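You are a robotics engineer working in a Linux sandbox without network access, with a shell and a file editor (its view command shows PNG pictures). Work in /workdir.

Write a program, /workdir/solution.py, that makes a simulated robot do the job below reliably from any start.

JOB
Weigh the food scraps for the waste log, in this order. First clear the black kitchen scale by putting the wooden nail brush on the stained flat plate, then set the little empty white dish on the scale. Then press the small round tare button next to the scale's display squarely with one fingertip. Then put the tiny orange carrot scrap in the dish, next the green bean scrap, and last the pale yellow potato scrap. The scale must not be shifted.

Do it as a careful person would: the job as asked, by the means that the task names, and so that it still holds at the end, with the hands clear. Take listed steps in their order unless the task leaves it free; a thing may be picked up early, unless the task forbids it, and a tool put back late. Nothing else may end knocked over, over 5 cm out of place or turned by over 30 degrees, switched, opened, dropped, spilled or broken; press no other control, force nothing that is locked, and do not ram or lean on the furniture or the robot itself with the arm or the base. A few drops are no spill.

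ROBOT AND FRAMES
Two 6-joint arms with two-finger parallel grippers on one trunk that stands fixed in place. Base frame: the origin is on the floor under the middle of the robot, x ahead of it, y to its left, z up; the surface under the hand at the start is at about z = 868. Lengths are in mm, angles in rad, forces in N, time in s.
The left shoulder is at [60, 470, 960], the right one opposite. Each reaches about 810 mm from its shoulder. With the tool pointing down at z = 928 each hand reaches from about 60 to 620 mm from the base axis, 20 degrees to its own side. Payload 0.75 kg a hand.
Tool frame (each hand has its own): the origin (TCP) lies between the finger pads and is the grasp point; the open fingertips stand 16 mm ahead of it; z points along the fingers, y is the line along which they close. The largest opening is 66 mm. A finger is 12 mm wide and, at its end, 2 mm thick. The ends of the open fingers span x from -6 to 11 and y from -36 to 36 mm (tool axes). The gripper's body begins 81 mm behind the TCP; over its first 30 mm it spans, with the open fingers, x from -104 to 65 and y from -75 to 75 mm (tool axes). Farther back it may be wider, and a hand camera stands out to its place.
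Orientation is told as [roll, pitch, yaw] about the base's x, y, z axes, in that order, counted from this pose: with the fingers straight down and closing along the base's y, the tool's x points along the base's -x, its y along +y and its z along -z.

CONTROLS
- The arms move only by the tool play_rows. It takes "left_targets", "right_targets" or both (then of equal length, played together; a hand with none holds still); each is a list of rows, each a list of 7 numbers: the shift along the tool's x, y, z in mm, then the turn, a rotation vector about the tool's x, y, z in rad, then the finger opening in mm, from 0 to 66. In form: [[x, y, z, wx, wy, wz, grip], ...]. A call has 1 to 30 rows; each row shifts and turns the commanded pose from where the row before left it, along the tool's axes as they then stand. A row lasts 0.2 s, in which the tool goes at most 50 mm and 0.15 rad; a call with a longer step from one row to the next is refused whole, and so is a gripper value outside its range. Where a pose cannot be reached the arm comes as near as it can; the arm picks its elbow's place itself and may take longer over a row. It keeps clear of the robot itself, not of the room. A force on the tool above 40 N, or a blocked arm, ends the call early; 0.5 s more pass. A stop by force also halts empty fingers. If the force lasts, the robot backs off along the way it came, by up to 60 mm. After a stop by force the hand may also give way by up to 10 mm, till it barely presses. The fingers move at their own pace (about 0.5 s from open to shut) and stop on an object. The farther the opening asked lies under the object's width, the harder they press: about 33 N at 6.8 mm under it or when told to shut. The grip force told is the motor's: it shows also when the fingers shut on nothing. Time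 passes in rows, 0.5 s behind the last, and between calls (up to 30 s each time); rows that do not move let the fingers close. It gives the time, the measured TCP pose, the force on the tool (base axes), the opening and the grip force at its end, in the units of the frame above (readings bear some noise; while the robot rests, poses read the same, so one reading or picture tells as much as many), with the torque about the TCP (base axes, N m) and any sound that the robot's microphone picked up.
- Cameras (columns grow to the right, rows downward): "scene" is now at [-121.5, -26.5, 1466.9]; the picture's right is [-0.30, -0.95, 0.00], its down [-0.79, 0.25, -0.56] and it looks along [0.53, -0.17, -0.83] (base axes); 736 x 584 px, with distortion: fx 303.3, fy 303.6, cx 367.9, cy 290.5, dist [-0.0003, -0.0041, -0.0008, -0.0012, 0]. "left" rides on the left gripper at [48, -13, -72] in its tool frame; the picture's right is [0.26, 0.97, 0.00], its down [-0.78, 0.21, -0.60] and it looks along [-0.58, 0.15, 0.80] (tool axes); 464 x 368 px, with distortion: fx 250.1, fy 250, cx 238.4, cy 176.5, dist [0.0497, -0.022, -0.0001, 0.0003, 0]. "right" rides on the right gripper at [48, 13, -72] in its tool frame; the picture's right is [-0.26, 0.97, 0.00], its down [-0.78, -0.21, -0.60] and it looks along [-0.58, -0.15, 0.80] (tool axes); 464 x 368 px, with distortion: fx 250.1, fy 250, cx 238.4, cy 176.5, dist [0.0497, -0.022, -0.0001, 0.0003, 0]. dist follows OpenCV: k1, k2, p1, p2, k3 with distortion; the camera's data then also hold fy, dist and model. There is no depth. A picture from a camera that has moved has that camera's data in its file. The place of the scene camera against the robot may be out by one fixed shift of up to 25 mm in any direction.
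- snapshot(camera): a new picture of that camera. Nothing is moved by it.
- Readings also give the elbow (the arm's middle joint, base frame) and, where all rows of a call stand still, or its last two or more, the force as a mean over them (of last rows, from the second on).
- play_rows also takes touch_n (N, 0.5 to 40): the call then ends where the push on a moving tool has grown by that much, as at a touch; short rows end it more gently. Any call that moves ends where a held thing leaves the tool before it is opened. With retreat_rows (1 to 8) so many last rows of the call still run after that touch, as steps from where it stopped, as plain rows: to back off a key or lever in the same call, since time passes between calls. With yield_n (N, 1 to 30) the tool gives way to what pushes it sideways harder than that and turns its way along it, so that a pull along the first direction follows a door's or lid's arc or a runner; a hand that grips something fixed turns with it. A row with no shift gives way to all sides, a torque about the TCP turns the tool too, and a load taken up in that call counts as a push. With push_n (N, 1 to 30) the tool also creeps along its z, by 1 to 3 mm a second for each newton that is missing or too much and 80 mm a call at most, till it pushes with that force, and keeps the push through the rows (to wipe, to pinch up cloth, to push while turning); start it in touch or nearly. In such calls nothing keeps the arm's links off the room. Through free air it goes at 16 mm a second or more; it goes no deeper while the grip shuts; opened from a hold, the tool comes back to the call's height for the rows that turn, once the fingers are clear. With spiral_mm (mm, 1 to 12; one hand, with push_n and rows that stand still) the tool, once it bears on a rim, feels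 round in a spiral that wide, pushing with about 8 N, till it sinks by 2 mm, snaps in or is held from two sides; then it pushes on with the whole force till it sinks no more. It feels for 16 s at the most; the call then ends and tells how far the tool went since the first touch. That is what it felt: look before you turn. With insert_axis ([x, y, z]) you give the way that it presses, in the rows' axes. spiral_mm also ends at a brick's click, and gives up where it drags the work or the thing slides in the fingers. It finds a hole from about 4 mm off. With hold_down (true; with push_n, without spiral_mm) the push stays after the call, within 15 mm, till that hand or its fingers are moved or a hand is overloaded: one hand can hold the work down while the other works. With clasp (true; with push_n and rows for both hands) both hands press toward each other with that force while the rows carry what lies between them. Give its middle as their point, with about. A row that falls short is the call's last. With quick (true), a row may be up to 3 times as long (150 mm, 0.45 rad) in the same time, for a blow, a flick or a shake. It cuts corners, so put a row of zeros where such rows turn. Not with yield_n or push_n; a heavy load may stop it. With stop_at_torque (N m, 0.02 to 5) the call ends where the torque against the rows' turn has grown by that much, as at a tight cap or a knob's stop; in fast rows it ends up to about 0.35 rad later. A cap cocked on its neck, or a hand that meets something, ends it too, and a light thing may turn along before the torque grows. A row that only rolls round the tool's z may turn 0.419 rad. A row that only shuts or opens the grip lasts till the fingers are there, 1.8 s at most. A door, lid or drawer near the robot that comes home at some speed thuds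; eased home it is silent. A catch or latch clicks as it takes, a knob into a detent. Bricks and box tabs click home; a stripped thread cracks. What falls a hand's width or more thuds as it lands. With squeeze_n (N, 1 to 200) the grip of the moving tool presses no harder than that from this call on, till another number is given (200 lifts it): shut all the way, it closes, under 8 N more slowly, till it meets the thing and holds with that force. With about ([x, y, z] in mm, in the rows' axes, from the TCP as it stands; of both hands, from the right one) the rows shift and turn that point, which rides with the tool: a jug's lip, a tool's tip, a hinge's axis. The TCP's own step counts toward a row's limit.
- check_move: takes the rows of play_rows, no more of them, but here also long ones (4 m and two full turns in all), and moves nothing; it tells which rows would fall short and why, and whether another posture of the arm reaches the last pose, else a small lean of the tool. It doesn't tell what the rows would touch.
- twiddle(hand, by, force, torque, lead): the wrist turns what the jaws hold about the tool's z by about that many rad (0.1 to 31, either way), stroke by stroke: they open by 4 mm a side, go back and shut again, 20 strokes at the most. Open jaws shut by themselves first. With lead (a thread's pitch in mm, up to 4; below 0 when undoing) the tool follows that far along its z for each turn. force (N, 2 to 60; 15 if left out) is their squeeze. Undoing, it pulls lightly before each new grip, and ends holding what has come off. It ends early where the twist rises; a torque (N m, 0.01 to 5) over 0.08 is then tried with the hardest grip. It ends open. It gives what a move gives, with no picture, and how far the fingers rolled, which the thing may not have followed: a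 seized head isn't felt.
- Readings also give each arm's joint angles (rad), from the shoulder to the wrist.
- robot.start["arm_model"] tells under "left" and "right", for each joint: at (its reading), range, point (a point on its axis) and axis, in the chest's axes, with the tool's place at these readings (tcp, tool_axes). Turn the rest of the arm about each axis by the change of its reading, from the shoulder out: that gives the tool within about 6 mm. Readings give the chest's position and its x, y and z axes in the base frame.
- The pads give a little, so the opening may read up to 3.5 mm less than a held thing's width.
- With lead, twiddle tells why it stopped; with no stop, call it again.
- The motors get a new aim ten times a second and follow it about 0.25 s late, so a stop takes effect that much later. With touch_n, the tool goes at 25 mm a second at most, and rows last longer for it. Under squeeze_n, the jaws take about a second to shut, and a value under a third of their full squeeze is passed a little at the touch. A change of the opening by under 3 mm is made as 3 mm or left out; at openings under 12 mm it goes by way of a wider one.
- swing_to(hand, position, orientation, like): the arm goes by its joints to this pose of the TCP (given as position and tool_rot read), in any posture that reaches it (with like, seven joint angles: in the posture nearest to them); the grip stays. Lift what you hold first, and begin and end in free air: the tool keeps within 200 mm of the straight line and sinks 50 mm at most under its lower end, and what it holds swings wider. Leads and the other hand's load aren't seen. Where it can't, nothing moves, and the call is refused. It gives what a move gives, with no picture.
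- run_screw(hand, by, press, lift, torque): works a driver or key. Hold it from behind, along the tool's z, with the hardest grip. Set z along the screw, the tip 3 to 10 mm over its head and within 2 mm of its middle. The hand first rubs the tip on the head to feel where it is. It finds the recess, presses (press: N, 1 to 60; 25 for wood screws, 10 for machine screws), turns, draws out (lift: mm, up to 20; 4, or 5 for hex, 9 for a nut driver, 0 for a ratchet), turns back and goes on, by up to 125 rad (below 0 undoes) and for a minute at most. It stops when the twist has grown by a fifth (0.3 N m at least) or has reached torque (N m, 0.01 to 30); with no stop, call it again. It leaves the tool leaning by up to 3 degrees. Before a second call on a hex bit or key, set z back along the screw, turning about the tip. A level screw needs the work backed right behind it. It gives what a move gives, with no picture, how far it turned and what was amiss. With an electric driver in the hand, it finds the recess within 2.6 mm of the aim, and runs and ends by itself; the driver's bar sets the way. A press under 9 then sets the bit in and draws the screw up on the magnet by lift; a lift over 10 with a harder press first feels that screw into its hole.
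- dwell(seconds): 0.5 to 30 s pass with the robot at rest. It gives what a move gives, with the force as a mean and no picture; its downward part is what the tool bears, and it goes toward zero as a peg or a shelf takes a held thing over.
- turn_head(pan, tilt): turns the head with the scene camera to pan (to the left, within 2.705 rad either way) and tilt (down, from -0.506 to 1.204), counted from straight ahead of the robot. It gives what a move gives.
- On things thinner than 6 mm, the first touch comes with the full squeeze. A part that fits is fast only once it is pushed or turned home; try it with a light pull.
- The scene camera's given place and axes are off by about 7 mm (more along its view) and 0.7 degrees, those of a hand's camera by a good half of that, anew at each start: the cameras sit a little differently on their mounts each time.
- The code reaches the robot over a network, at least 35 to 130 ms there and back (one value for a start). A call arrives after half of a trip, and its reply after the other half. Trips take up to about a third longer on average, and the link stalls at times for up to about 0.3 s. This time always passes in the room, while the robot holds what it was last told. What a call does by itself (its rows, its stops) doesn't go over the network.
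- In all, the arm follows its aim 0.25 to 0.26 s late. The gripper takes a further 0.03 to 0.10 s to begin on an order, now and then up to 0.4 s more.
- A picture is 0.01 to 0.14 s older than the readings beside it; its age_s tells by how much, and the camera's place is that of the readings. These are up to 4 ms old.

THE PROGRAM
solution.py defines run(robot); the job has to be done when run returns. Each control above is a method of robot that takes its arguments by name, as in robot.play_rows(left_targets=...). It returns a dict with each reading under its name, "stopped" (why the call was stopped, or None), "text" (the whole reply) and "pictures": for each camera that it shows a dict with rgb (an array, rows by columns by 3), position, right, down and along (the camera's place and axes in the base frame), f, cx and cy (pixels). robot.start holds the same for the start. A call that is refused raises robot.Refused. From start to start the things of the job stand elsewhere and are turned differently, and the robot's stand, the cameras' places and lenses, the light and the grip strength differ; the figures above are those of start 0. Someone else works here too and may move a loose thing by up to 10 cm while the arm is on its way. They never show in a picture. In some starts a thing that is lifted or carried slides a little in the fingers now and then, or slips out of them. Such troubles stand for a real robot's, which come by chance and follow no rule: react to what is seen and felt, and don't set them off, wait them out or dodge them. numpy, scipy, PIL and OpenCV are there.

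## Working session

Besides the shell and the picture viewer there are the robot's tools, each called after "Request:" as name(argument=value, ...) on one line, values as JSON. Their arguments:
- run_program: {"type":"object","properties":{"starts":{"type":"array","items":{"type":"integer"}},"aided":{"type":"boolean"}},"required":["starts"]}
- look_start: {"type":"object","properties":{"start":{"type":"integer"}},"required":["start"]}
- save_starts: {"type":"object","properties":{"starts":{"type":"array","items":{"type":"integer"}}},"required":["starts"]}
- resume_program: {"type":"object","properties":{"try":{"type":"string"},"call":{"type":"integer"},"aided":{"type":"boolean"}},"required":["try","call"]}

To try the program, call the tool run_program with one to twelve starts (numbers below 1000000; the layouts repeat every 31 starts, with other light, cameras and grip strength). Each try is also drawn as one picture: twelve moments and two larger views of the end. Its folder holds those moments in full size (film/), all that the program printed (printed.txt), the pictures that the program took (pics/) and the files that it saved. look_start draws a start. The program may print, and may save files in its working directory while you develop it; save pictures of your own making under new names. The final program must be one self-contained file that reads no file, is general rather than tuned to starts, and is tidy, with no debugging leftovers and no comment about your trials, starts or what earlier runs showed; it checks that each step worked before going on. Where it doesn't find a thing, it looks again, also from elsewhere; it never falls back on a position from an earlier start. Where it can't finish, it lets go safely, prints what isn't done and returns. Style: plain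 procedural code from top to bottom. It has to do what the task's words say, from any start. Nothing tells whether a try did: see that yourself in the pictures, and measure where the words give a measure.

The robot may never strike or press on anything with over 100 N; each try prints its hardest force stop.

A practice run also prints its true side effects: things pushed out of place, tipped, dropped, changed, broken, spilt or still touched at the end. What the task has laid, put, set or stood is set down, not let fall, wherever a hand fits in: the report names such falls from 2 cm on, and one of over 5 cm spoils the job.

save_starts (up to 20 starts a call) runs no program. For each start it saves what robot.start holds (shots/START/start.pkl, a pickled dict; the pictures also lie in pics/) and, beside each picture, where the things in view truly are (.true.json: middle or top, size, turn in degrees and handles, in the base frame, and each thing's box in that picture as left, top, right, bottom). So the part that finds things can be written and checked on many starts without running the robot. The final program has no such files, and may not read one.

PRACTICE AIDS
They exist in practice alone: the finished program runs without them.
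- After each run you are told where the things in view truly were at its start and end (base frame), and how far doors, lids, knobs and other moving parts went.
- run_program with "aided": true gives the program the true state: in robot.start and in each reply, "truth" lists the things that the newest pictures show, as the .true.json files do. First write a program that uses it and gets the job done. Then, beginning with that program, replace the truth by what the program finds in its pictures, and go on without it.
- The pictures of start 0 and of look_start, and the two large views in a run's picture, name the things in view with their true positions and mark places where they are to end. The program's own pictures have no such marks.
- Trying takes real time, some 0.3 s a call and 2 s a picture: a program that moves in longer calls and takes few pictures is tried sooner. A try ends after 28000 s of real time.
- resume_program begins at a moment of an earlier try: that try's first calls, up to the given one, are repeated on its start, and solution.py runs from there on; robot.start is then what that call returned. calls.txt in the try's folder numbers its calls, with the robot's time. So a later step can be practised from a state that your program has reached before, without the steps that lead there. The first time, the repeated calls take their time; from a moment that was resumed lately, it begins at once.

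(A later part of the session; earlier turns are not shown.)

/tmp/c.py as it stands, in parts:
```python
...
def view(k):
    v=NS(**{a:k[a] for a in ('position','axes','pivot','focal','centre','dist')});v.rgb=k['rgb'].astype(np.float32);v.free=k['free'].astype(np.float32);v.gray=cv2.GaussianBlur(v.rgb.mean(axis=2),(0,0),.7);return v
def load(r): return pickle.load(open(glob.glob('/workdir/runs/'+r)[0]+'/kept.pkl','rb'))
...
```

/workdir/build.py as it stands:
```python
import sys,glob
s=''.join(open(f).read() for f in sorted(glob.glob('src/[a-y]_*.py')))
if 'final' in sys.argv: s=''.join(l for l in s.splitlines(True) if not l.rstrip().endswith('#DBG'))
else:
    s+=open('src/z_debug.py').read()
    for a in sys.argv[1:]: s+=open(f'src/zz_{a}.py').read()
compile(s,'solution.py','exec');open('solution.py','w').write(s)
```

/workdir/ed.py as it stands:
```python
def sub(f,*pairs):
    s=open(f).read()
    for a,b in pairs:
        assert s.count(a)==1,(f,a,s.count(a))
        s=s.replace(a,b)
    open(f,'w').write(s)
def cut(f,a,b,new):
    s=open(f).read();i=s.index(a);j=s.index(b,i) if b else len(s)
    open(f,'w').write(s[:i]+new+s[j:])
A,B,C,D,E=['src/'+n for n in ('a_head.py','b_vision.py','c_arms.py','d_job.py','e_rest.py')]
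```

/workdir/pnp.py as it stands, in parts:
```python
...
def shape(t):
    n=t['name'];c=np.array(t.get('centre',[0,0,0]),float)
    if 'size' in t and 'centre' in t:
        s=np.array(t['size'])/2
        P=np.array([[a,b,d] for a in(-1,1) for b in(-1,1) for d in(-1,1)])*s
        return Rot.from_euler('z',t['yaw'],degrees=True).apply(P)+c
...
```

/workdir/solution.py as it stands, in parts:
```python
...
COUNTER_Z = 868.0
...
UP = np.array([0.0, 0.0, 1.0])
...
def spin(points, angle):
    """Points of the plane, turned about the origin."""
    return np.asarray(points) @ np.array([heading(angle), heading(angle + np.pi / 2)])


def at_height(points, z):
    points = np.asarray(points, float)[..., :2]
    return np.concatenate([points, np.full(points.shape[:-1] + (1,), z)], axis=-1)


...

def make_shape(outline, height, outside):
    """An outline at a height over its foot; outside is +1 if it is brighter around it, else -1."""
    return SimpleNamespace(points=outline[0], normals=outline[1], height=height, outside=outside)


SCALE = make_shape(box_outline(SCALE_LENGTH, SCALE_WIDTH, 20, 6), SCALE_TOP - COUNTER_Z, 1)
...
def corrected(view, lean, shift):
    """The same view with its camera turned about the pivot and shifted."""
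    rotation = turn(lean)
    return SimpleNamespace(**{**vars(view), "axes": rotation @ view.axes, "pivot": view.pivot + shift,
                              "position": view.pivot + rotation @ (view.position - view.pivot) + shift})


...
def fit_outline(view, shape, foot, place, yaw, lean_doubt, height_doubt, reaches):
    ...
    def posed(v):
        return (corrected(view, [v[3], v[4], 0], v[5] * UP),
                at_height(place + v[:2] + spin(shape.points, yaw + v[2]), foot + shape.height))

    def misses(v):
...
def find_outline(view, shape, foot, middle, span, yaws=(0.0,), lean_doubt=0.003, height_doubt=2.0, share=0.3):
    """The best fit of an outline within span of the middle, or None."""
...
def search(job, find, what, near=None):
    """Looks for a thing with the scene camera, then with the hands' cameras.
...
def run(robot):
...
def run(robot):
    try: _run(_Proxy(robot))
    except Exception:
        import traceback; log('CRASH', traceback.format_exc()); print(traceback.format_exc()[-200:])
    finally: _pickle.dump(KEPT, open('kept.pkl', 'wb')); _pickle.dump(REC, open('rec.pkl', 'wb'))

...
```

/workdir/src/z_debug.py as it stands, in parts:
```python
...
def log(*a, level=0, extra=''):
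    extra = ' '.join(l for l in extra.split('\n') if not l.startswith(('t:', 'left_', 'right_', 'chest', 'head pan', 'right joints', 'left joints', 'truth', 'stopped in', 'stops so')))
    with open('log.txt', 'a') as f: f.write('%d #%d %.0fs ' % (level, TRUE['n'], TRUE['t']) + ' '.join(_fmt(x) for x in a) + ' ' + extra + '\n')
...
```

View /workdir/v/a.png

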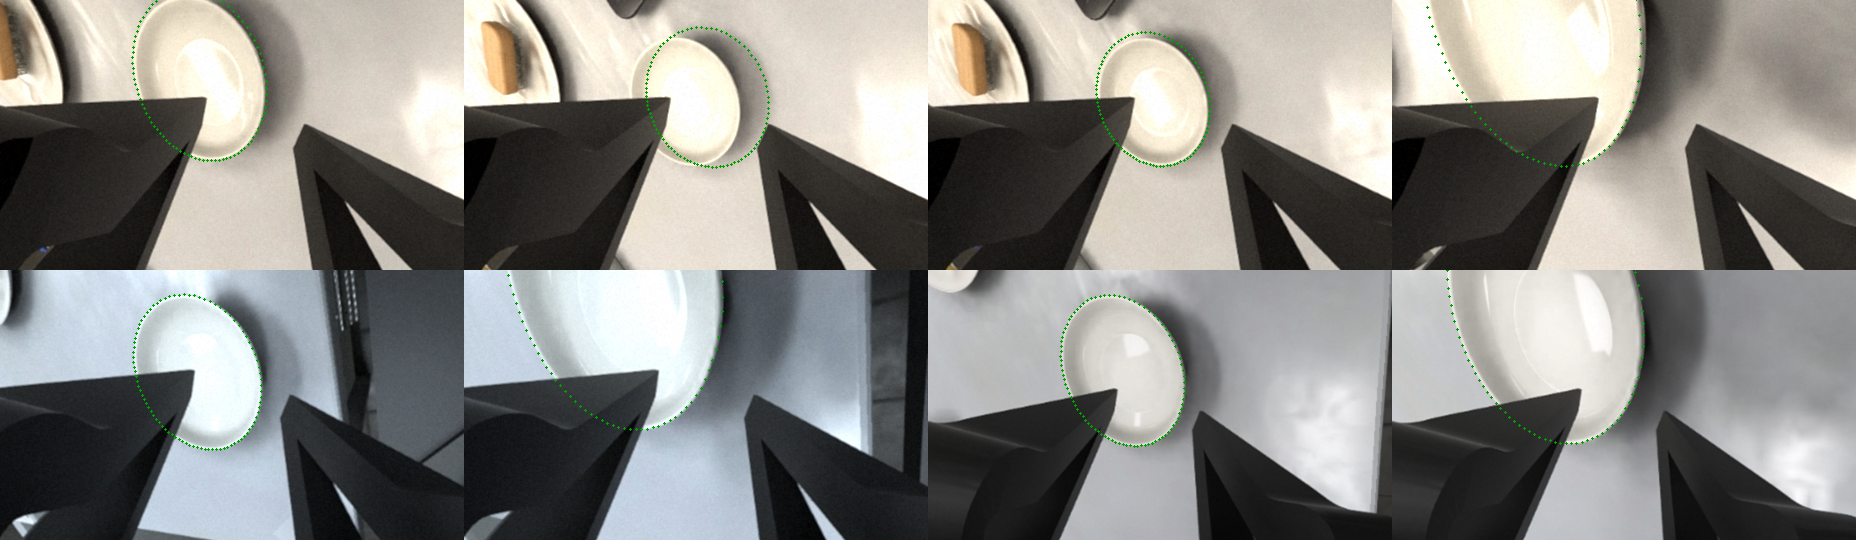

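```bash
cd /workdir && grep -h "adopt left" runs/045_*/log.txt | cut -c1-140; python3 - <<'E'
import glob,re,numpy as np
R=[]
for f in sorted(glob.glob('/workdir/runs/0[24][0-9]_*/log.txt')):
    if int(f[14:17])<23: continue
    last={};prev=''
    for l in open(f):
        if ' adopt ' in l:
            h=l.split()[4];v=[np.array(x.split(),float) for x in re.findall(r'\[(.*?)\]',l)]
            if 'dish seen' in prev and h in last: R.append(np.r_[v[0]-last[h][0],v[1]-last[h][1]])
            last[h]=v
        if l[0]=='0': prev=l
R=np.array(R);np.set_printoptions(precision=1,suppress=True)
print(len(R),R.mean(0),R.std(0),R.min(0),R.max(0))
E
```

```text
0 #8 15s adopt left q 0.85 share 0.61 lean [-1.2 -0.7 -5.2] shift [-13.6  -4.2  -2.8] vs truth [  1.1 -13.1  -2.8] dyaw 9.46 
0 #58 99s adopt left q 0.99 share 0.80 lean [-0.4  0.9 -5.2] shift [-13.6  -4.2   3.6] vs truth [  1.1 -13.1   3.6] dyaw 8.21 
0 #8 19s adopt left q 0.97 share 0.87 lean [-4.7 -1.3  1.2] shift [-23.8  17.3   5.1] vs truth [-2.3 -1.1  5.1] dyaw -1.24 
0 #47 84s adopt left q 0.97 share 0.83 lean [-4.8 -0.8  1.2] shift [-23.8  17.3   1.7] vs truth [-2.3 -1.1  1.7] dyaw 0.02 
0 #8 18s adopt left q 0.86 share 0.72 lean [-2.8 -2.3  1.1] shift [-14.7 -24.    4.2] vs truth [-6.  -7.1  4.2] dyaw -13.60 
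0 #49 89s adopt left q 0.99 share 0.78 lean [-3.3 -1.8  1.1] shift [-14.7 -24.    2.2] vs truth [-6.  -7.1  2.2] dyaw 0.05 
85 [ 0.2  0.4  0.   0.   0.  -1.3] [0.9 0.6 0.  0.  0.  2.8] [-2.4 -0.6  0.   0.   0.  -6.8] [2.4 1.6 0.  0.  0.  6.4]
```

```bash
cd /workdir && cat > /tmp/x.py <<'E'
from ed import *
sub(A,('''def make_shape(outline, height, outside):
    """An outline at a height over its foot; outside is +1 if it is brighter around it, else -1."""
    return SimpleNamespace(points=outline[0], normals=outline[1], height=height, outside=outside)
''','''def make_shape(outline, height, outside, wall=0.0):
    """An outline at a height over its foot; outside is +1 if it is brighter around it, else -1.

    Where an upright wall under it faces the camera, the outline shows that much lower.
    """
    return SimpleNamespace(points=outline[0], normals=outline[1], height=height, outside=outside, wall=wall)
'''))
sub(B,('''        return (corrected(view, [v[3], v[4], 0], v[5] * UP),
                at_height(place + v[:2] + spin(shape.points, yaw + v[2]), foot + shape.height))
''','''        points = place + v[:2] + spin(shape.points, yaw + v[2])
        facing = ((view.position[:2] - points) * spin(shape.normals, yaw + v[2])).sum(axis=1) > 0
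        return corrected(view, [v[3], v[4], 0], v[5] * UP), np.c_[points, foot + shape.height - shape.wall * facing]
'''))
E
PYTHONPATH=.:$PYTHONPATH python3 /tmp/x.py; python3 build.py final; cp solution.py cur.py; cat > /tmp/w.py <<'E'
import pickle,sys,cv2,glob,numpy as np,re
sys.path.insert(0,'/workdir')
from cur import *
from multiprocessing import Pool
def V(k):
    v=SimpleNamespace(**k);v.rgb=v.rgb.astype(np.float32);v.free=v.free.astype(np.float32);v.gray=cv2.GaussianBlur(v.rgb.mean(axis=2),(0,0),0.7);return v
WALLS=(0,6,10,14,18)
def one(run):
    K=pickle.load(open(run+'/kept.pkl','rb'))
    m=re.search(r'scale \[(.*?)\] (\S+)',open(run+'/log.txt').read())
    if not m: return []
    place,yaw=np.array(m[1].split(),float),np.radians(float(m[2]))
    out=[]
    for k in [k for k in K if k['fn']=='register'][:2]+[k for k in K if k['fn']=='map_scale'][:1]:
        v=V(k);r=[]
        for w in WALLS:
            SCALE.wall=w
            if k['cam']=='scene': f=find_outline(v,SCALE,COUNTER_Z,place,30,yaw+np.radians([-3,0,3]),height_doubt=20.)
            else: f=find_outline(v,SCALE,COUNTER_Z,place,70,yaw+np.radians(np.arange(-10,11,2)),0.06,10.)
            r.append((0,0,0) if f is None else (f.quality,f.share,f.shift[2]))
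        out.append((run[5:],k['cam'],np.array(r)))
    return out
if __name__=='__main__':
    cv2.setNumThreads(1)
    runs=[r for r in sorted(glob.glob('runs/02[5-8]_start*')+glob.glob('runs/04[025]_start*'))]
    R=sum(Pool(2).map(one,runs),[]);np.set_printoptions(precision=2,suppress=True,linewidth=200)
    for cam in ('left','right','scene'):
        A=np.array([r[2] for r in R if r[1]==cam]);print(cam,len(A),'q mean',A[...,0].mean(0),'q p10',np.percentile(A[...,0],10,axis=0),'min',A[...,0].min(0),'z',A[...,2].mean(0),A[...,2].std(0))
    for r in R:
        if r[1]!='scene' and r[2][0,0]<0.88: print(r[0],r[1],r[2][:,0])
E
time python3 /tmp/w.py
```

```text
left 55 q mean [0.96 0.96 0.96 0.96 0.95] q p10 [0.89 0.91 0.89 0.9  0.89] min [0.78 0.77 0.77 0.81 0.81] z [2.42 2.37 2.25 2.55 2.54] [2.91 2.98 2.81 2.99 2.85]
right 55 q mean [0.97 0.97 0.96 0.95 0.95] q p10 [0.9 0.9 0.9 0.9 0.9] min [0.87 0.87 0.87 0.85 0.83] z [2.87 2.82 2.83 2.74 2.78] [1.83 1.98 2.12 1.9  1.9 ]
scene 55 q mean [0.85 0.86 0.85 0.85 0.83] q p10 [0.78 0.79 0.78 0.78 0.74] min [0.67 0.71 0.72 0.74 0.67] z [-2.47 -1.48 -1.25 -0.5   0.35] [7.92 7.3  7.34 7.41 7.81]
025_start38 left [0.78 0.83 0.82 0.83 0.88]
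028_start40 left [0.88 0.87 0.81 0.86 0.9 ]
028_start63 right [0.87 0.89 0.89 0.89 0.89]
042_start2015 left [0.78 0.77 0.77 0.93 0.83]
045_start2015 left [0.81 0.8  0.79 0.9  0.9 ]
real	2m1.253s
user	3m49.946s
sys	0m4.800s
```

```bash
cd /workdir && wc -l src/*.py && cat src/a_head.py && cat src/b_vision.py
```

```text
  113 src/a_head.py
  351 src/b_vision.py
  293 src/c_arms.py
  474 src/d_job.py
  369 src/e_rest.py
   45 src/z_debug.py
   23 src/zz_edge.py
   13 src/zz_inject.py
   69 src/zz_pinch.py
   15 src/zz_slide.py
    9 src/zz_tilt.py
 1774 total
"""Weigh the food scraps: brush to the plate, dish on the scale, tare, then carrot, bean and potato.

The scene camera gives a map of the counter. Each hand camera is calibrated against its own fingers,
finds the arm's true lean and offset from the outlines of the scale and the dish, and guides every
grasp and the key press. Heights are confirmed by touch. Lengths are in mm, angles in rad.
"""
import itertools
from types import SimpleNamespace

import cv2
import numpy as np
from scipy.optimize import least_squares
from scipy.spatial.transform import Rotation

# The things of the job. Places on the scale count from its middle, x away from its display.
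COUNTER_Z = 868.0
WORK_MIDDLE, WORK_SPAN = np.array([450.0, -20.0]), np.array([290.0, 600.0])
SCALE_LENGTH, SCALE_WIDTH, SCALE_TOP = 220.0, 170.0, COUNTER_Z + 18
PAN_PLACE = np.array([18.0, 0.0])
DISPLAY_PLACE, DISPLAY_SIZE = np.array([-86.0, 0.0]), np.array([24.0, 60.0])
BUTTON_PLACE, BUTTON_TOP = np.array([-86.0, -55.0]), SCALE_TOP + 3
DISH_RADIUS, DISH_HEIGHT, DISH_FLOOR = 65.0, 29.0, 8.0
PLATE_RADIUS, PLATE_HEIGHT, PLATE_FLOOR = 100.0, 19.0, 6.0
BRUSH_LENGTH, BRUSH_WIDTH, BRUSH_HEIGHT, BRUSH_WOOD = 95.0, 36.0, 34.0, 18.0
TIMER_RADIUS, TIMER_HEIGHT = 33.0, 58.0
SCRAP_RADIUS, SCRAP_MIDDLE = 9.0, 3.0
SCRAP_HUES = {"carrot": (13, 30.5), "bean": (62, 105), "potato": (38, 56)}

# The hand, in tool axes: the middle and the ends of the fingertips' edge, and the open jaws.
TIP = np.array([3.5, 0.0, 16.0])
TIP_ENDS = np.array([[-1.4, 0.0, 16.0], [8.3, 0.0, 16.0]])
OPEN = 66.0
DOWN = np.diag([-1.0, 1.0, -1.0])
UP = np.array([0.0, 0.0, 1.0])

ATTEMPTS = 8


class Trouble(Exception):
    """A step cannot be finished."""


# ---------------------------------------------------------------- geometry

def turn(vector):
    return Rotation.from_rotvec(vector).as_matrix()


def turn_vector(matrix):
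    return Rotation.from_matrix(matrix).as_rotvec()


def heading(angle):
    return np.array([np.cos(angle), np.sin(angle)])


def bearing(vector):
    return np.arctan2(vector[1], vector[0])


def wrap(angle, period=2 * np.pi):
    return (angle + period / 2) % period - period / 2


def spin(points, angle):
    """Points of the plane, turned about the origin."""
    return np.asarray(points) @ np.array([heading(angle), heading(angle + np.pi / 2)])


def at_height(points, z):
    points = np.asarray(points, float)[..., :2]
    return np.concatenate([points, np.full(points.shape[:-1] + (1,), z)], axis=-1)


def distance(a, b):
    """Distance as seen from above."""
    return np.linalg.norm(np.asarray(a)[..., :2] - np.asarray(b)[..., :2], axis=-1)


def circle_outline(radius, count=90):
    normals = heading(np.linspace(0, 2 * np.pi, count, endpoint=False)).T
    return radius * normals, normals


def box_outline(length, width, corner, spacing):
    """Points and outward normals of a rectangle with round corners."""
    points, normals = [], []
    for side, (depth, span) in enumerate([(length, width), (width, length)] * 2):
        half = span / 2 - corner
        along = np.linspace(-half, half, int(2 * half / spacing) + 1)
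        arc = heading(np.linspace(0, np.pi / 2, 7)[1:-1]).T
        edge = np.vstack([np.c_[np.full(len(along), depth / 2), along],
                          [depth / 2 - corner, half] + corner * arc])
        points.append(spin(edge, side * np.pi / 2))
        normals.append(spin(np.vstack([np.tile([1.0, 0.0], (len(along), 1)), arc]), side * np.pi / 2))
    return np.vstack(points), np.vstack(normals)


def make_shape(outline, height, outside, wall=0.0):
    """An outline at a height over its foot; outside is +1 if it is brighter around it, else -1.

    Where an upright wall under it faces the camera, the outline shows that much lower.
    """
    return SimpleNamespace(points=outline[0], normals=outline[1], height=height, outside=outside, wall=wall)


SCALE = make_shape(box_outline(SCALE_LENGTH, SCALE_WIDTH, 20, 6), SCALE_TOP - COUNTER_Z, 1)
DISH = make_shape(circle_outline(DISH_RADIUS), DISH_HEIGHT, -1)
PLATE = make_shape(circle_outline(PLATE_RADIUS), PLATE_HEIGHT, -1)
BRUSH = make_shape(box_outline(BRUSH_LENGTH, BRUSH_WIDTH, 11, 40), BRUSH_HEIGHT, -1)
DISPLAY = make_shape(box_outline(*DISPLAY_SIZE, 0.5, 2), 0.0, -1)


# ---------------------------------------------------------------- pictures

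def camera_pose(picture):
    axes = np.c_[picture["right"], picture["down"], picture["along"]]
    return np.array(picture["position"], float), Rotation.from_matrix(axes).as_matrix()


def make_view(picture, position, axes, pivot=None):
    """A picture with its camera's pose; a correction of its lean turns it about the pivot."""
    rgb = picture["rgb"].astype(np.float32)
    free = np.zeros(rgb.shape[:2], np.float32)
    free[3:-3, 3:-3] = 1
    return SimpleNamespace(
        rgb=rgb, gray=cv2.GaussianBlur(rgb.mean(axis=2), (0, 0), 0.7), free=free,
        position=position, axes=axes, pivot=position if pivot is None else pivot,
        focal=np.array([picture["f"], picture.get("fy", picture["f"])], float),
        centre=np.array([picture["cx"], picture["cy"]], float),
        dist=np.array(picture.get("dist", np.zeros(5)), float))


def corrected(view, lean, shift):
    """The same view with its camera turned about the pivot and shifted."""
    rotation = turn(lean)
    return SimpleNamespace(**{**vars(view), "axes": rotation @ view.axes, "pivot": view.pivot + shift,
                              "position": view.pivot + rotation @ (view.position - view.pivot) + shift})


def project(view, points):
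    local = (np.asarray(points, float) - view.position) @ view.axes
    flat = local[..., :2] / np.maximum(local[..., 2:], 1e-3)
    x, y = np.clip(flat[..., 0], -1.3, 1.3), np.clip(flat[..., 1], -1.1, 1.1)
    k1, k2, p1, p2, k3 = view.dist
    r2 = x * x + y * y
    bent = flat * (1 + r2 * (k1 + r2 * (k2 + r2 * k3)))[..., None] + np.stack(
        [2 * p1 * x * y + p2 * (r2 + 2 * x * x), p1 * (r2 + 2 * y * y) + 2 * p2 * x * y], axis=-1)
    return np.clip(view.centre + view.focal * bent, -5000, 5000)


def sight_lines(view, pixels):
    flat = (np.asarray(pixels, float) - view.centre) / view.focal
    flat = cv2.undistortPoints(flat.reshape(-1, 1, 2), np.eye(3), view.dist).reshape(flat.shape)
    return at_height(flat, 1.0) @ view.axes.T


def on_plane(view, pixels, z):
    """Where the pixels' lines of sight meet a level plane."""
    lines = sight_lines(view, pixels)
    return view.position[:2] + lines[..., :2] * (z - view.position[2]) / np.minimum(lines[..., 2:], -0.05)


def sample(image, pixels, border=cv2.BORDER_REPLICATE):
    pixels = np.asarray(pixels, np.float32)
    grid = pixels.reshape(-1, 1, 2) if pixels.ndim < 3 else pixels
    values = cv2.remap(image, grid, None, cv2.INTER_LINEAR, borderMode=border)
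    return values.reshape(pixels.shape[:-1] + image.shape[2:])


def in_sight(view, pixels):
    return sample(view.free, pixels, cv2.BORDER_CONSTANT) > 0.99


def plane_grid(middle, span, step, yaw=0.0):
    xs, ys = (np.arange(-int(half / step), int(half / step) + 1) * step for half in span)
    return np.asarray(middle)[:2] + spin(np.stack(np.meshgrid(xs, ys, indexing="ij"), axis=-1), yaw)


def find_edges(view, points, tangents, reach, sign):
    """Seeks the strongest step in brightness across each point of a line in space.

    Returns the steps' pixels, the line's normals in the picture, and which steps are distinct.
    """
    pixels = project(view, points)
    along = project(view, points + 0.1 * tangents) - pixels
    along /= np.linalg.norm(along, axis=1, keepdims=True) + 1e-9
    normals = np.c_[-along[:, 1], along[:, 0]]
    offsets = np.arange(-reach - 1, reach + 1.1, 0.5)
    profile = sample(view.gray, pixels[:, None] + offsets[:, None] * normals[:, None])
    steps = sign * (profile[:, 4:] - profile[:, :-4])
    best = np.clip(steps.argmax(axis=1), 1, steps.shape[1] - 2)
    before, peak, after = (steps[np.arange(len(best)), best + k] for k in (-1, 0, 1))
    fine = np.clip((before - after) / np.minimum(before - 2 * peak + after, -1e-6), -1, 1)
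    found = pixels + normals * (offsets[best + 2] + 0.25 * fine)[:, None]
    distinct = (peak > 3) & (peak >= np.maximum(before, after))
    return found, normals, distinct & in_sight(view, pixels) & in_sight(view, found)


# ---------------------------------------------------------------- the fingers in a hand's picture

def finger_edges(opening):
    """Points and tangents of the straight edges that outline the two fingertips, in tool axes."""
    points, tangents = [], []
    corners = np.array([[14.7, 15.3, -15], [8.3, 2.25, 16], [8.3, 0, 16], [-1.4, 0, 16], [-17.7, 4.5, -30]])
    for side in (-1, 1):
        finger = (corners + [0, opening / 2, 0]) * [1, side, 1]
        for first, count in ((0, 14), (2, 8), (3, 14)):
            edge = finger[first + 1] - finger[first]
            points.append(finger[first] + np.linspace(0.12, 0.88, count)[:, None] * edge)
            tangents.append(np.tile(side * edge / np.linalg.norm(edge), (count, 1)))
    return np.vstack(points), np.vstack(tangents)


def fit_mount(view, opening):
    """Corrects a hand camera's pose in tool axes till the fingers fit; also tells how well they do."""
    points, tangents = finger_edges(opening)
    normals = find_edges(view, points, tangents, 2, 1)[1]
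    shifts = np.mgrid[-18:19:2, -18:19:2, -40:41:2].reshape(3, -1).T @ view.axes.T
    pixels = project(view, points - shifts[:, None])
    contrast = sample(view.gray, pixels + 5 * normals) - sample(view.gray, pixels - 5 * normals)
    guess = np.r_[0.0, 0.0, 0.0, shifts[np.clip(contrast, -40, 40).sum(axis=1).argmax()]]
    for reach in (10, 7, 5, 3, 2):
        found, normals, ok = find_edges(corrected(view, guess[:3], guess[3:]), points, tangents, reach, 1)

        def misses(v):
            return ((project(corrected(view, v[:3], v[3:]), points) - found) * normals).sum(axis=1)

        guess = least_squares(lambda v: np.r_[misses(v)[ok], v[:3] / 0.02, v[3:] / 15], guess, loss="cauchy",
                              f_scale=max(0.6, reach / 4), x_scale=[0.01] * 3 + [1] * 3, max_nfev=20).x
    fitting = ok & (np.abs(misses(guess)) < 0.6)
    return corrected(view, guess[:3], guess[3:]), fitting.reshape(2, -1).mean(axis=1).min()


def hide_fingers(view, mount, opening):
    """Marks the part of a hand's picture that the fingers cover."""
    blade = [[8.3, 0, 16], [-1.4, 0, 16], [8.3, 2.3, 16], [-26, 7, -55], [20, 26, -42], [20, 5, -55], [-5, 35, -55]]
    knuckle = [[19, 3, -27], [27, 4, -36], [19, 21, -27], [27, 25, -36], [27, 28, -50], [20, 5, -55]]
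    camera = SimpleNamespace(**{**vars(view), "position": mount[0], "axes": mount[1]})
    covered = np.zeros(view.free.shape, np.uint8)
    for side in (-1, 1):
        for part in (blade, knuckle):
            pixels = project(camera, (np.array(part) + [0, opening / 2, 0]) * [1, side, 1])
            cv2.fillConvexPoly(covered, cv2.convexHull(np.round(pixels).astype(np.int32)), 1)
    view.free[cv2.dilate(covered, np.ones((7, 7), np.uint8)) > 0] = 0


# ---------------------------------------------------------------- outlines: scale, dish and plate

def outline_candidates(view, shape, foot, middle, span, yaws, count):
    """The likeliest places and yaws of an outline, from the edge directions in a view from above."""
    step = 2.0
    size = int(np.linalg.norm(shape.points, axis=1).max() / step) + 5
    grid = plane_grid(middle, np.broadcast_to(span, 2) + size * step, step)
    pixels = project(view, at_height(grid, foot + shape.height))
    top = cv2.GaussianBlur(sample(view.gray, pixels), (0, 0), 0.7)
    gx, gy = np.gradient(top)
    weight = cv2.erode(in_sight(view, pixels).astype(np.float32), np.ones((3, 3))) / (gx * gx + gy * gy + 6)
    field = np.dstack([(gx * gx - gy * gy) * weight, 2 * gx * gy * weight]).astype(np.float32)
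    scores = []
    for yaw in yaws:
        cells = np.round(spin(shape.points, yaw) / step).astype(int) + size
        kernel = np.zeros((2 * size + 1, 2 * size + 1, 2), np.float32)
        kernel[cells[:, 0], cells[:, 1]] = heading(2 * (bearing(shape.normals.T) + yaw)).T
        scores.append(cv2.matchTemplate(field, cv2.GaussianBlur(kernel, (0, 0), 1.2), cv2.TM_CCORR))
    best, which = np.max(scores, axis=0), np.argmax(scores, axis=0)
    candidates = []
    for _ in range(count):
        i, j = np.unravel_index(best.argmax(), best.shape)
        candidates.append((grid[i + size, j + size], yaws[which[i, j]]))
        best[max(i - 4, 0):i + 5, max(j - 4, 0):j + 5] = -np.inf
    return candidates


def fit_outline(view, shape, foot, place, yaw, lean_doubt, height_doubt, reaches):
    """Fits an outline's place and yaw together with the camera's lean and height."""
    count = len(shape.points)
    guess = np.zeros(6)

    def posed(v):
        points = place + v[:2] + spin(shape.points, yaw + v[2])
        facing = ((view.position[:2] - points) * spin(shape.normals, yaw + v[2])).sum(axis=1) > 0
        return corrected(view, [v[3], v[4], 0], v[5] * UP), np.c_[points, foot + shape.height - shape.wall * facing]

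    def misses(v):
        return ((project(*posed(v)) - found) * normals).sum(axis=1)

    for reach in reaches:
        tangents = at_height(spin(shape.normals, yaw + guess[2] + np.pi / 2), 0)
        found, normals, ok = find_edges(*posed(guess), tangents, reach, shape.outside)
        soft = max(0.5, reach / 4)

        def cost(v):
            off = misses(v)[ok] / soft
            return np.r_[np.sign(off) * np.sqrt(np.log1p(off * off)), v / doubts]

        doubts = np.array([30, 30, 0.2, lean_doubt, lean_doubt, height_doubt])
        guess = least_squares(cost, guess, x_scale=doubts, max_nfev=15).x
    seen = in_sight(view, project(*posed(guess))).sum()
    fitting = (ok & (np.abs(misses(guess)) < 0.8)).sum()
    return SimpleNamespace(place=place + guess[:2], yaw=yaw + guess[2], foot=foot,
                           lean=np.array([guess[3], guess[4], 0]), shift=guess[5] * UP, view=posed(guess)[0],
                           share=fitting / count, quality=fitting / max(seen, 1))


def find_outline(view, shape, foot, middle, span, yaws=(0.0,), lean_doubt=0.003, height_doubt=2.0, share=0.3):
    """The best fit of an outline within span of the middle, or None."""
    reaches = (8, 6, 4, 3, 2) if lean_doubt > 0.005 else (3, 2, 2)
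    fits = [fit_outline(view, shape, foot, place, yaw, lean_doubt, height_doubt, reaches)
            for place, yaw in outline_candidates(view, shape, foot, middle, span, yaws, 4)]
    best = max(fits, key=lambda fit: fit.share * fit.quality)
    return best if best.share > share and best.quality > 0.55 else None


# ---------------------------------------------------------------- colours: brush, timer and scraps

def true_colours(view):
    """The picture without its colour cast, taking the counter and the crockery as grey."""
    rgb = cv2.GaussianBlur(view.rgb, (0, 0), 0.6)
    high, low = rgb.max(axis=2), rgb.min(axis=2)
    grey = (high > 70) & (high < 250) & (high - low < 0.27 * high) & (view.free > 0)
    if grey.sum() < 300:
        return rgb
    cast = np.median(rgb[grey] / rgb[grey].mean(axis=1, keepdims=True), axis=0)
    balanced = rgb / cast.astype(np.float32)
    glare = np.clip((low - 200) / 40, 0, 1)[..., None] * np.clip((high - 240) / 12, 0, 1)[..., None]
    return balanced + glare * (balanced.mean(axis=2, keepdims=True) - balanced)


def coloured_patches(view, hues, least_saturation):
    """Connected patches of a range of hues (in degrees), each as a mask."""
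    hue, saturation, value = cv2.split(cv2.cvtColor(true_colours(view), cv2.COLOR_RGB2HSV))
    mask = (((hue - hues[0]) % 360 < hues[1] - hues[0]) & (saturation > least_saturation)
            & (saturation * value > 16))
    count, labels, stats, _ = cv2.connectedComponentsWithStats(mask.astype(np.uint8))
    return [labels == k for k in range(1, count) if stats[k, cv2.CC_STAT_AREA] >= 60]


def patch_border(patch):
    contours = cv2.findContours(patch.astype(np.uint8), cv2.RETR_EXTERNAL, cv2.CHAIN_APPROX_NONE)[0]
    return max(contours, key=len)[:, 0].astype(float)


def find_timer(view):
    """The place of the red timer that stands among the scraps, or None."""
    for patch in coloured_patches(view, (-20, 12), 0.5):
        border = on_plane(view, patch_border(patch), COUNTER_Z + TIMER_HEIGHT - 8)
        place, radius = cv2.minEnclosingCircle(border.astype(np.float32))
        if 24 < radius < 45 and (np.abs(place - WORK_MIDDLE) < WORK_SPAN).all():
            return np.array(place)
    return None


def brush_silhouette(view, place, yaw, foot):
    """The corners of the brush's wooden back as the view would show it."""
    top = foot + BRUSH_HEIGHT
    block = [at_height(place + spin(BRUSH.points * scale, yaw), z)
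             for scale, z in (([0.95, 0.86], top), (1, top - 4), (1, top - BRUSH_WOOD))]
    corners = project(view, np.vstack(block))
    return corners[cv2.convexHull(corners.astype(np.float32), returnPoints=False)[:, 0]]


def find_brush(view, foot_at, middle, span):
    """Fits the brush's wooden back to the wood-coloured patches; foot_at gives what it would lie on."""
    clear = SimpleNamespace(free=cv2.erode(view.free, np.ones((3, 3))))
    fits = []
    for patch in coloured_patches(view, (16, 50), 0.27):
        border = patch_border(patch)
        foot = foot_at(on_plane(view, border.mean(axis=0), SCALE_TOP + BRUSH_HEIGHT))
        level = foot + BRUSH_HEIGHT - BRUSH_WOOD / 2
        _, sides, angle = cv2.minAreaRect(on_plane(view, border, level).astype(np.float32))
        place = on_plane(view, border.mean(axis=0), level)
        border = border[in_sight(clear, border)]
        if (np.abs(place - middle) > span).any() or not 55 < max(sides) < 400 or len(border) < 30:
            continue
        pixel = np.linalg.norm(at_height(place, level) - view.position) / view.focal[0]

        def misses(v):
            hull = brush_silhouette(view, v[:2], v[2], foot + v[3])
            edges = np.roll(hull, -1, axis=0) - hull
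            normals = np.c_[edges[:, 1], -edges[:, 0]] / (np.linalg.norm(edges, axis=1, keepdims=True) + 1e-9)
            return np.r_[(border @ normals.T - (hull * normals).sum(axis=1)).max(axis=1) * pixel, [v[3]] * 4]

        yaw = np.radians(angle) + (np.pi / 2 if sides[1] > sides[0] else 0)
        best = least_squares(misses, [*place, yaw, 0], loss="soft_l1", x_scale=[1, 1, 0.03, 1], max_nfev=40).x
        hull = np.round(brush_silhouette(view, best[:2], best[2], foot + best[3])).astype(np.int32)
        body = cv2.fillConvexPoly(np.zeros(patch.shape, np.uint8), hull, 1) > 0
        overlap = (body & patch).sum() / ((body & (view.free > 0)) | patch).sum()
        if overlap > 0.62 and (body & patch).sum() > 0.45 * cv2.contourArea(hull):
            fits.append(SimpleNamespace(place=best[:2], yaw=best[2], foot=foot + best[3], overlap=overlap))
    return max(fits, key=lambda fit: fit.overlap, default=None)


def find_scraps(view, foot_behind, middle, span):
    """All small ovals in the scraps' hues within span of the middle, the most vivid first.

    foot_behind gives the height of what a thing seen at a pixel lies on.
    """
    rgb = true_colours(view)
    tint = (np.maximum(rgb[..., 0], rgb[..., 1]) - rgb[..., 2]) / (rgb.max(axis=2) + 25)
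    vivid = rgb * np.maximum(tint, 0.01)[..., None] ** 2
    hues = cv2.cvtColor(cv2.GaussianBlur(vivid, (0, 0), 1.0), cv2.COLOR_RGB2HSV)[..., 0]
    nearest = np.argmin([np.abs(hues - np.mean(band)) for band in SCRAP_HUES.values()], axis=0)
    _, labels, stats, centres = cv2.connectedComponentsWithStats((tint > 0.13).astype(np.uint8))
    scraps = []
    for label in np.nonzero(stats[1:, cv2.CC_STAT_AREA] >= 4)[0] + 1:
        foot = foot_behind(centres[label])
        place = on_plane(view, centres[label], foot + SCRAP_MIDDLE)
        pixel = np.linalg.norm(at_height(place, foot) - view.position) / view.focal[0]
        if (np.abs(place - middle) > span).any() or stats[label, 2:4].max() * pixel > 70:
            continue
        for index, (kind, (low, high)) in enumerate(SCRAP_HUES.items()):
            part = (labels == label) & (nearest == index)
            if part.sum() < max(4, 0.15 * stats[label, cv2.CC_STAT_AREA]):
                continue
            strength = np.percentile(tint[part], 85)
            pixels = np.argwhere(part & (tint > 0.55 * strength))[:, ::-1]
            if strength < 0.18 or len(pixels) < 4:
                continue
            spots = on_plane(view, pixels, foot + SCRAP_MIDDLE)
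            lines = sight_lines(view, pixels)
            facing = lines / np.linalg.norm(lines, axis=1, keepdims=True) * pixel * view.focal[0]
            width, length = 4 * np.sqrt(np.abs(np.linalg.eigvalsh(np.cov(facing.T))[1:]))
            slope = (place - view.position[:2]) / (view.position[2] - foot)
            axes = np.linalg.eigh(np.cov(spots.T) - np.outer(slope, slope) * (SCRAP_MIDDLE / 2) ** 2)[1]
            hue = cv2.cvtColor(vivid[part].mean(axis=0)[None, None], cv2.COLOR_RGB2HSV)[0, 0, 0]
            if low < hue < high and 7 < length < 27 and 3.5 < width < 17 and rgb[part].max(axis=1).mean() > 20:
                scraps.append(SimpleNamespace(kind=kind, place=spots.mean(axis=0), yaw=bearing(axes[:, 1]),
                                              foot=foot, strength=strength, steeply_seen=np.linalg.norm(slope) < 1.2))
                scraps[-1].hue, scraps[-1].size = hue, (length, width)  #DBG
    return sorted(scraps, key=lambda scrap: -scrap.strength)


# ---------------------------------------------------------------- the tare button and the display

def find_button(view, middle, yaw):
    """The place of the button near the middle, by the white T on its cap, or None."""
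    step = 0.4
    x, y = np.moveaxis(plane_grid([0, 0], [7, 7], step), -1, 0)
    letter = ((np.abs(x - 3.9) < 1.1) & (np.abs(y) < 4.1)) | ((np.abs(x - 0.3) < 4.7) & (np.abs(y) < 1.2))
    letter = cv2.GaussianBlur(letter.astype(np.float32), (0, 0), 0.6 / step)
    grid = plane_grid(middle, [27, 22], step, yaw)
    top = sample(view.gray, project(view, at_height(grid, BUTTON_TOP)))
    scores = cv2.matchTemplate(top, letter, cv2.TM_CCOEFF_NORMED)
    i, j = np.unravel_index(scores.argmax(), scores.shape)
    log('button score', scores.max())  #DBG
    return grid[i + len(letter) // 2, j + len(letter) // 2] if scores.max() > 0.7 else None


def text_width(view, middle, yaw):
    """How wide the display's text is, or None if it cannot be read in this view."""
    display = find_outline(view, DISPLAY, SCALE_TOP, middle, 18, (yaw,), height_doubt=8.0, share=0.6)
    if display is None:
        return None
    step = 0.5
    pixels = project(display.view, at_height(plane_grid(display.place, [6, 27.5], step, display.yaw), SCALE_TOP))
    face = sample(view.gray, pixels)
    blank = cv2.morphologyEx(face, cv2.MORPH_CLOSE, np.ones((1, 15)), borderType=cv2.BORDER_REPLICATE)
    ink = np.percentile(1 - face / (blank + 1), 85, axis=0)
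    if not in_sight(view, pixels).all() or ink.max() < 0.15:
        return None
    return step * np.ptp(np.nonzero(ink > 0.45 * ink.max())[0])
```

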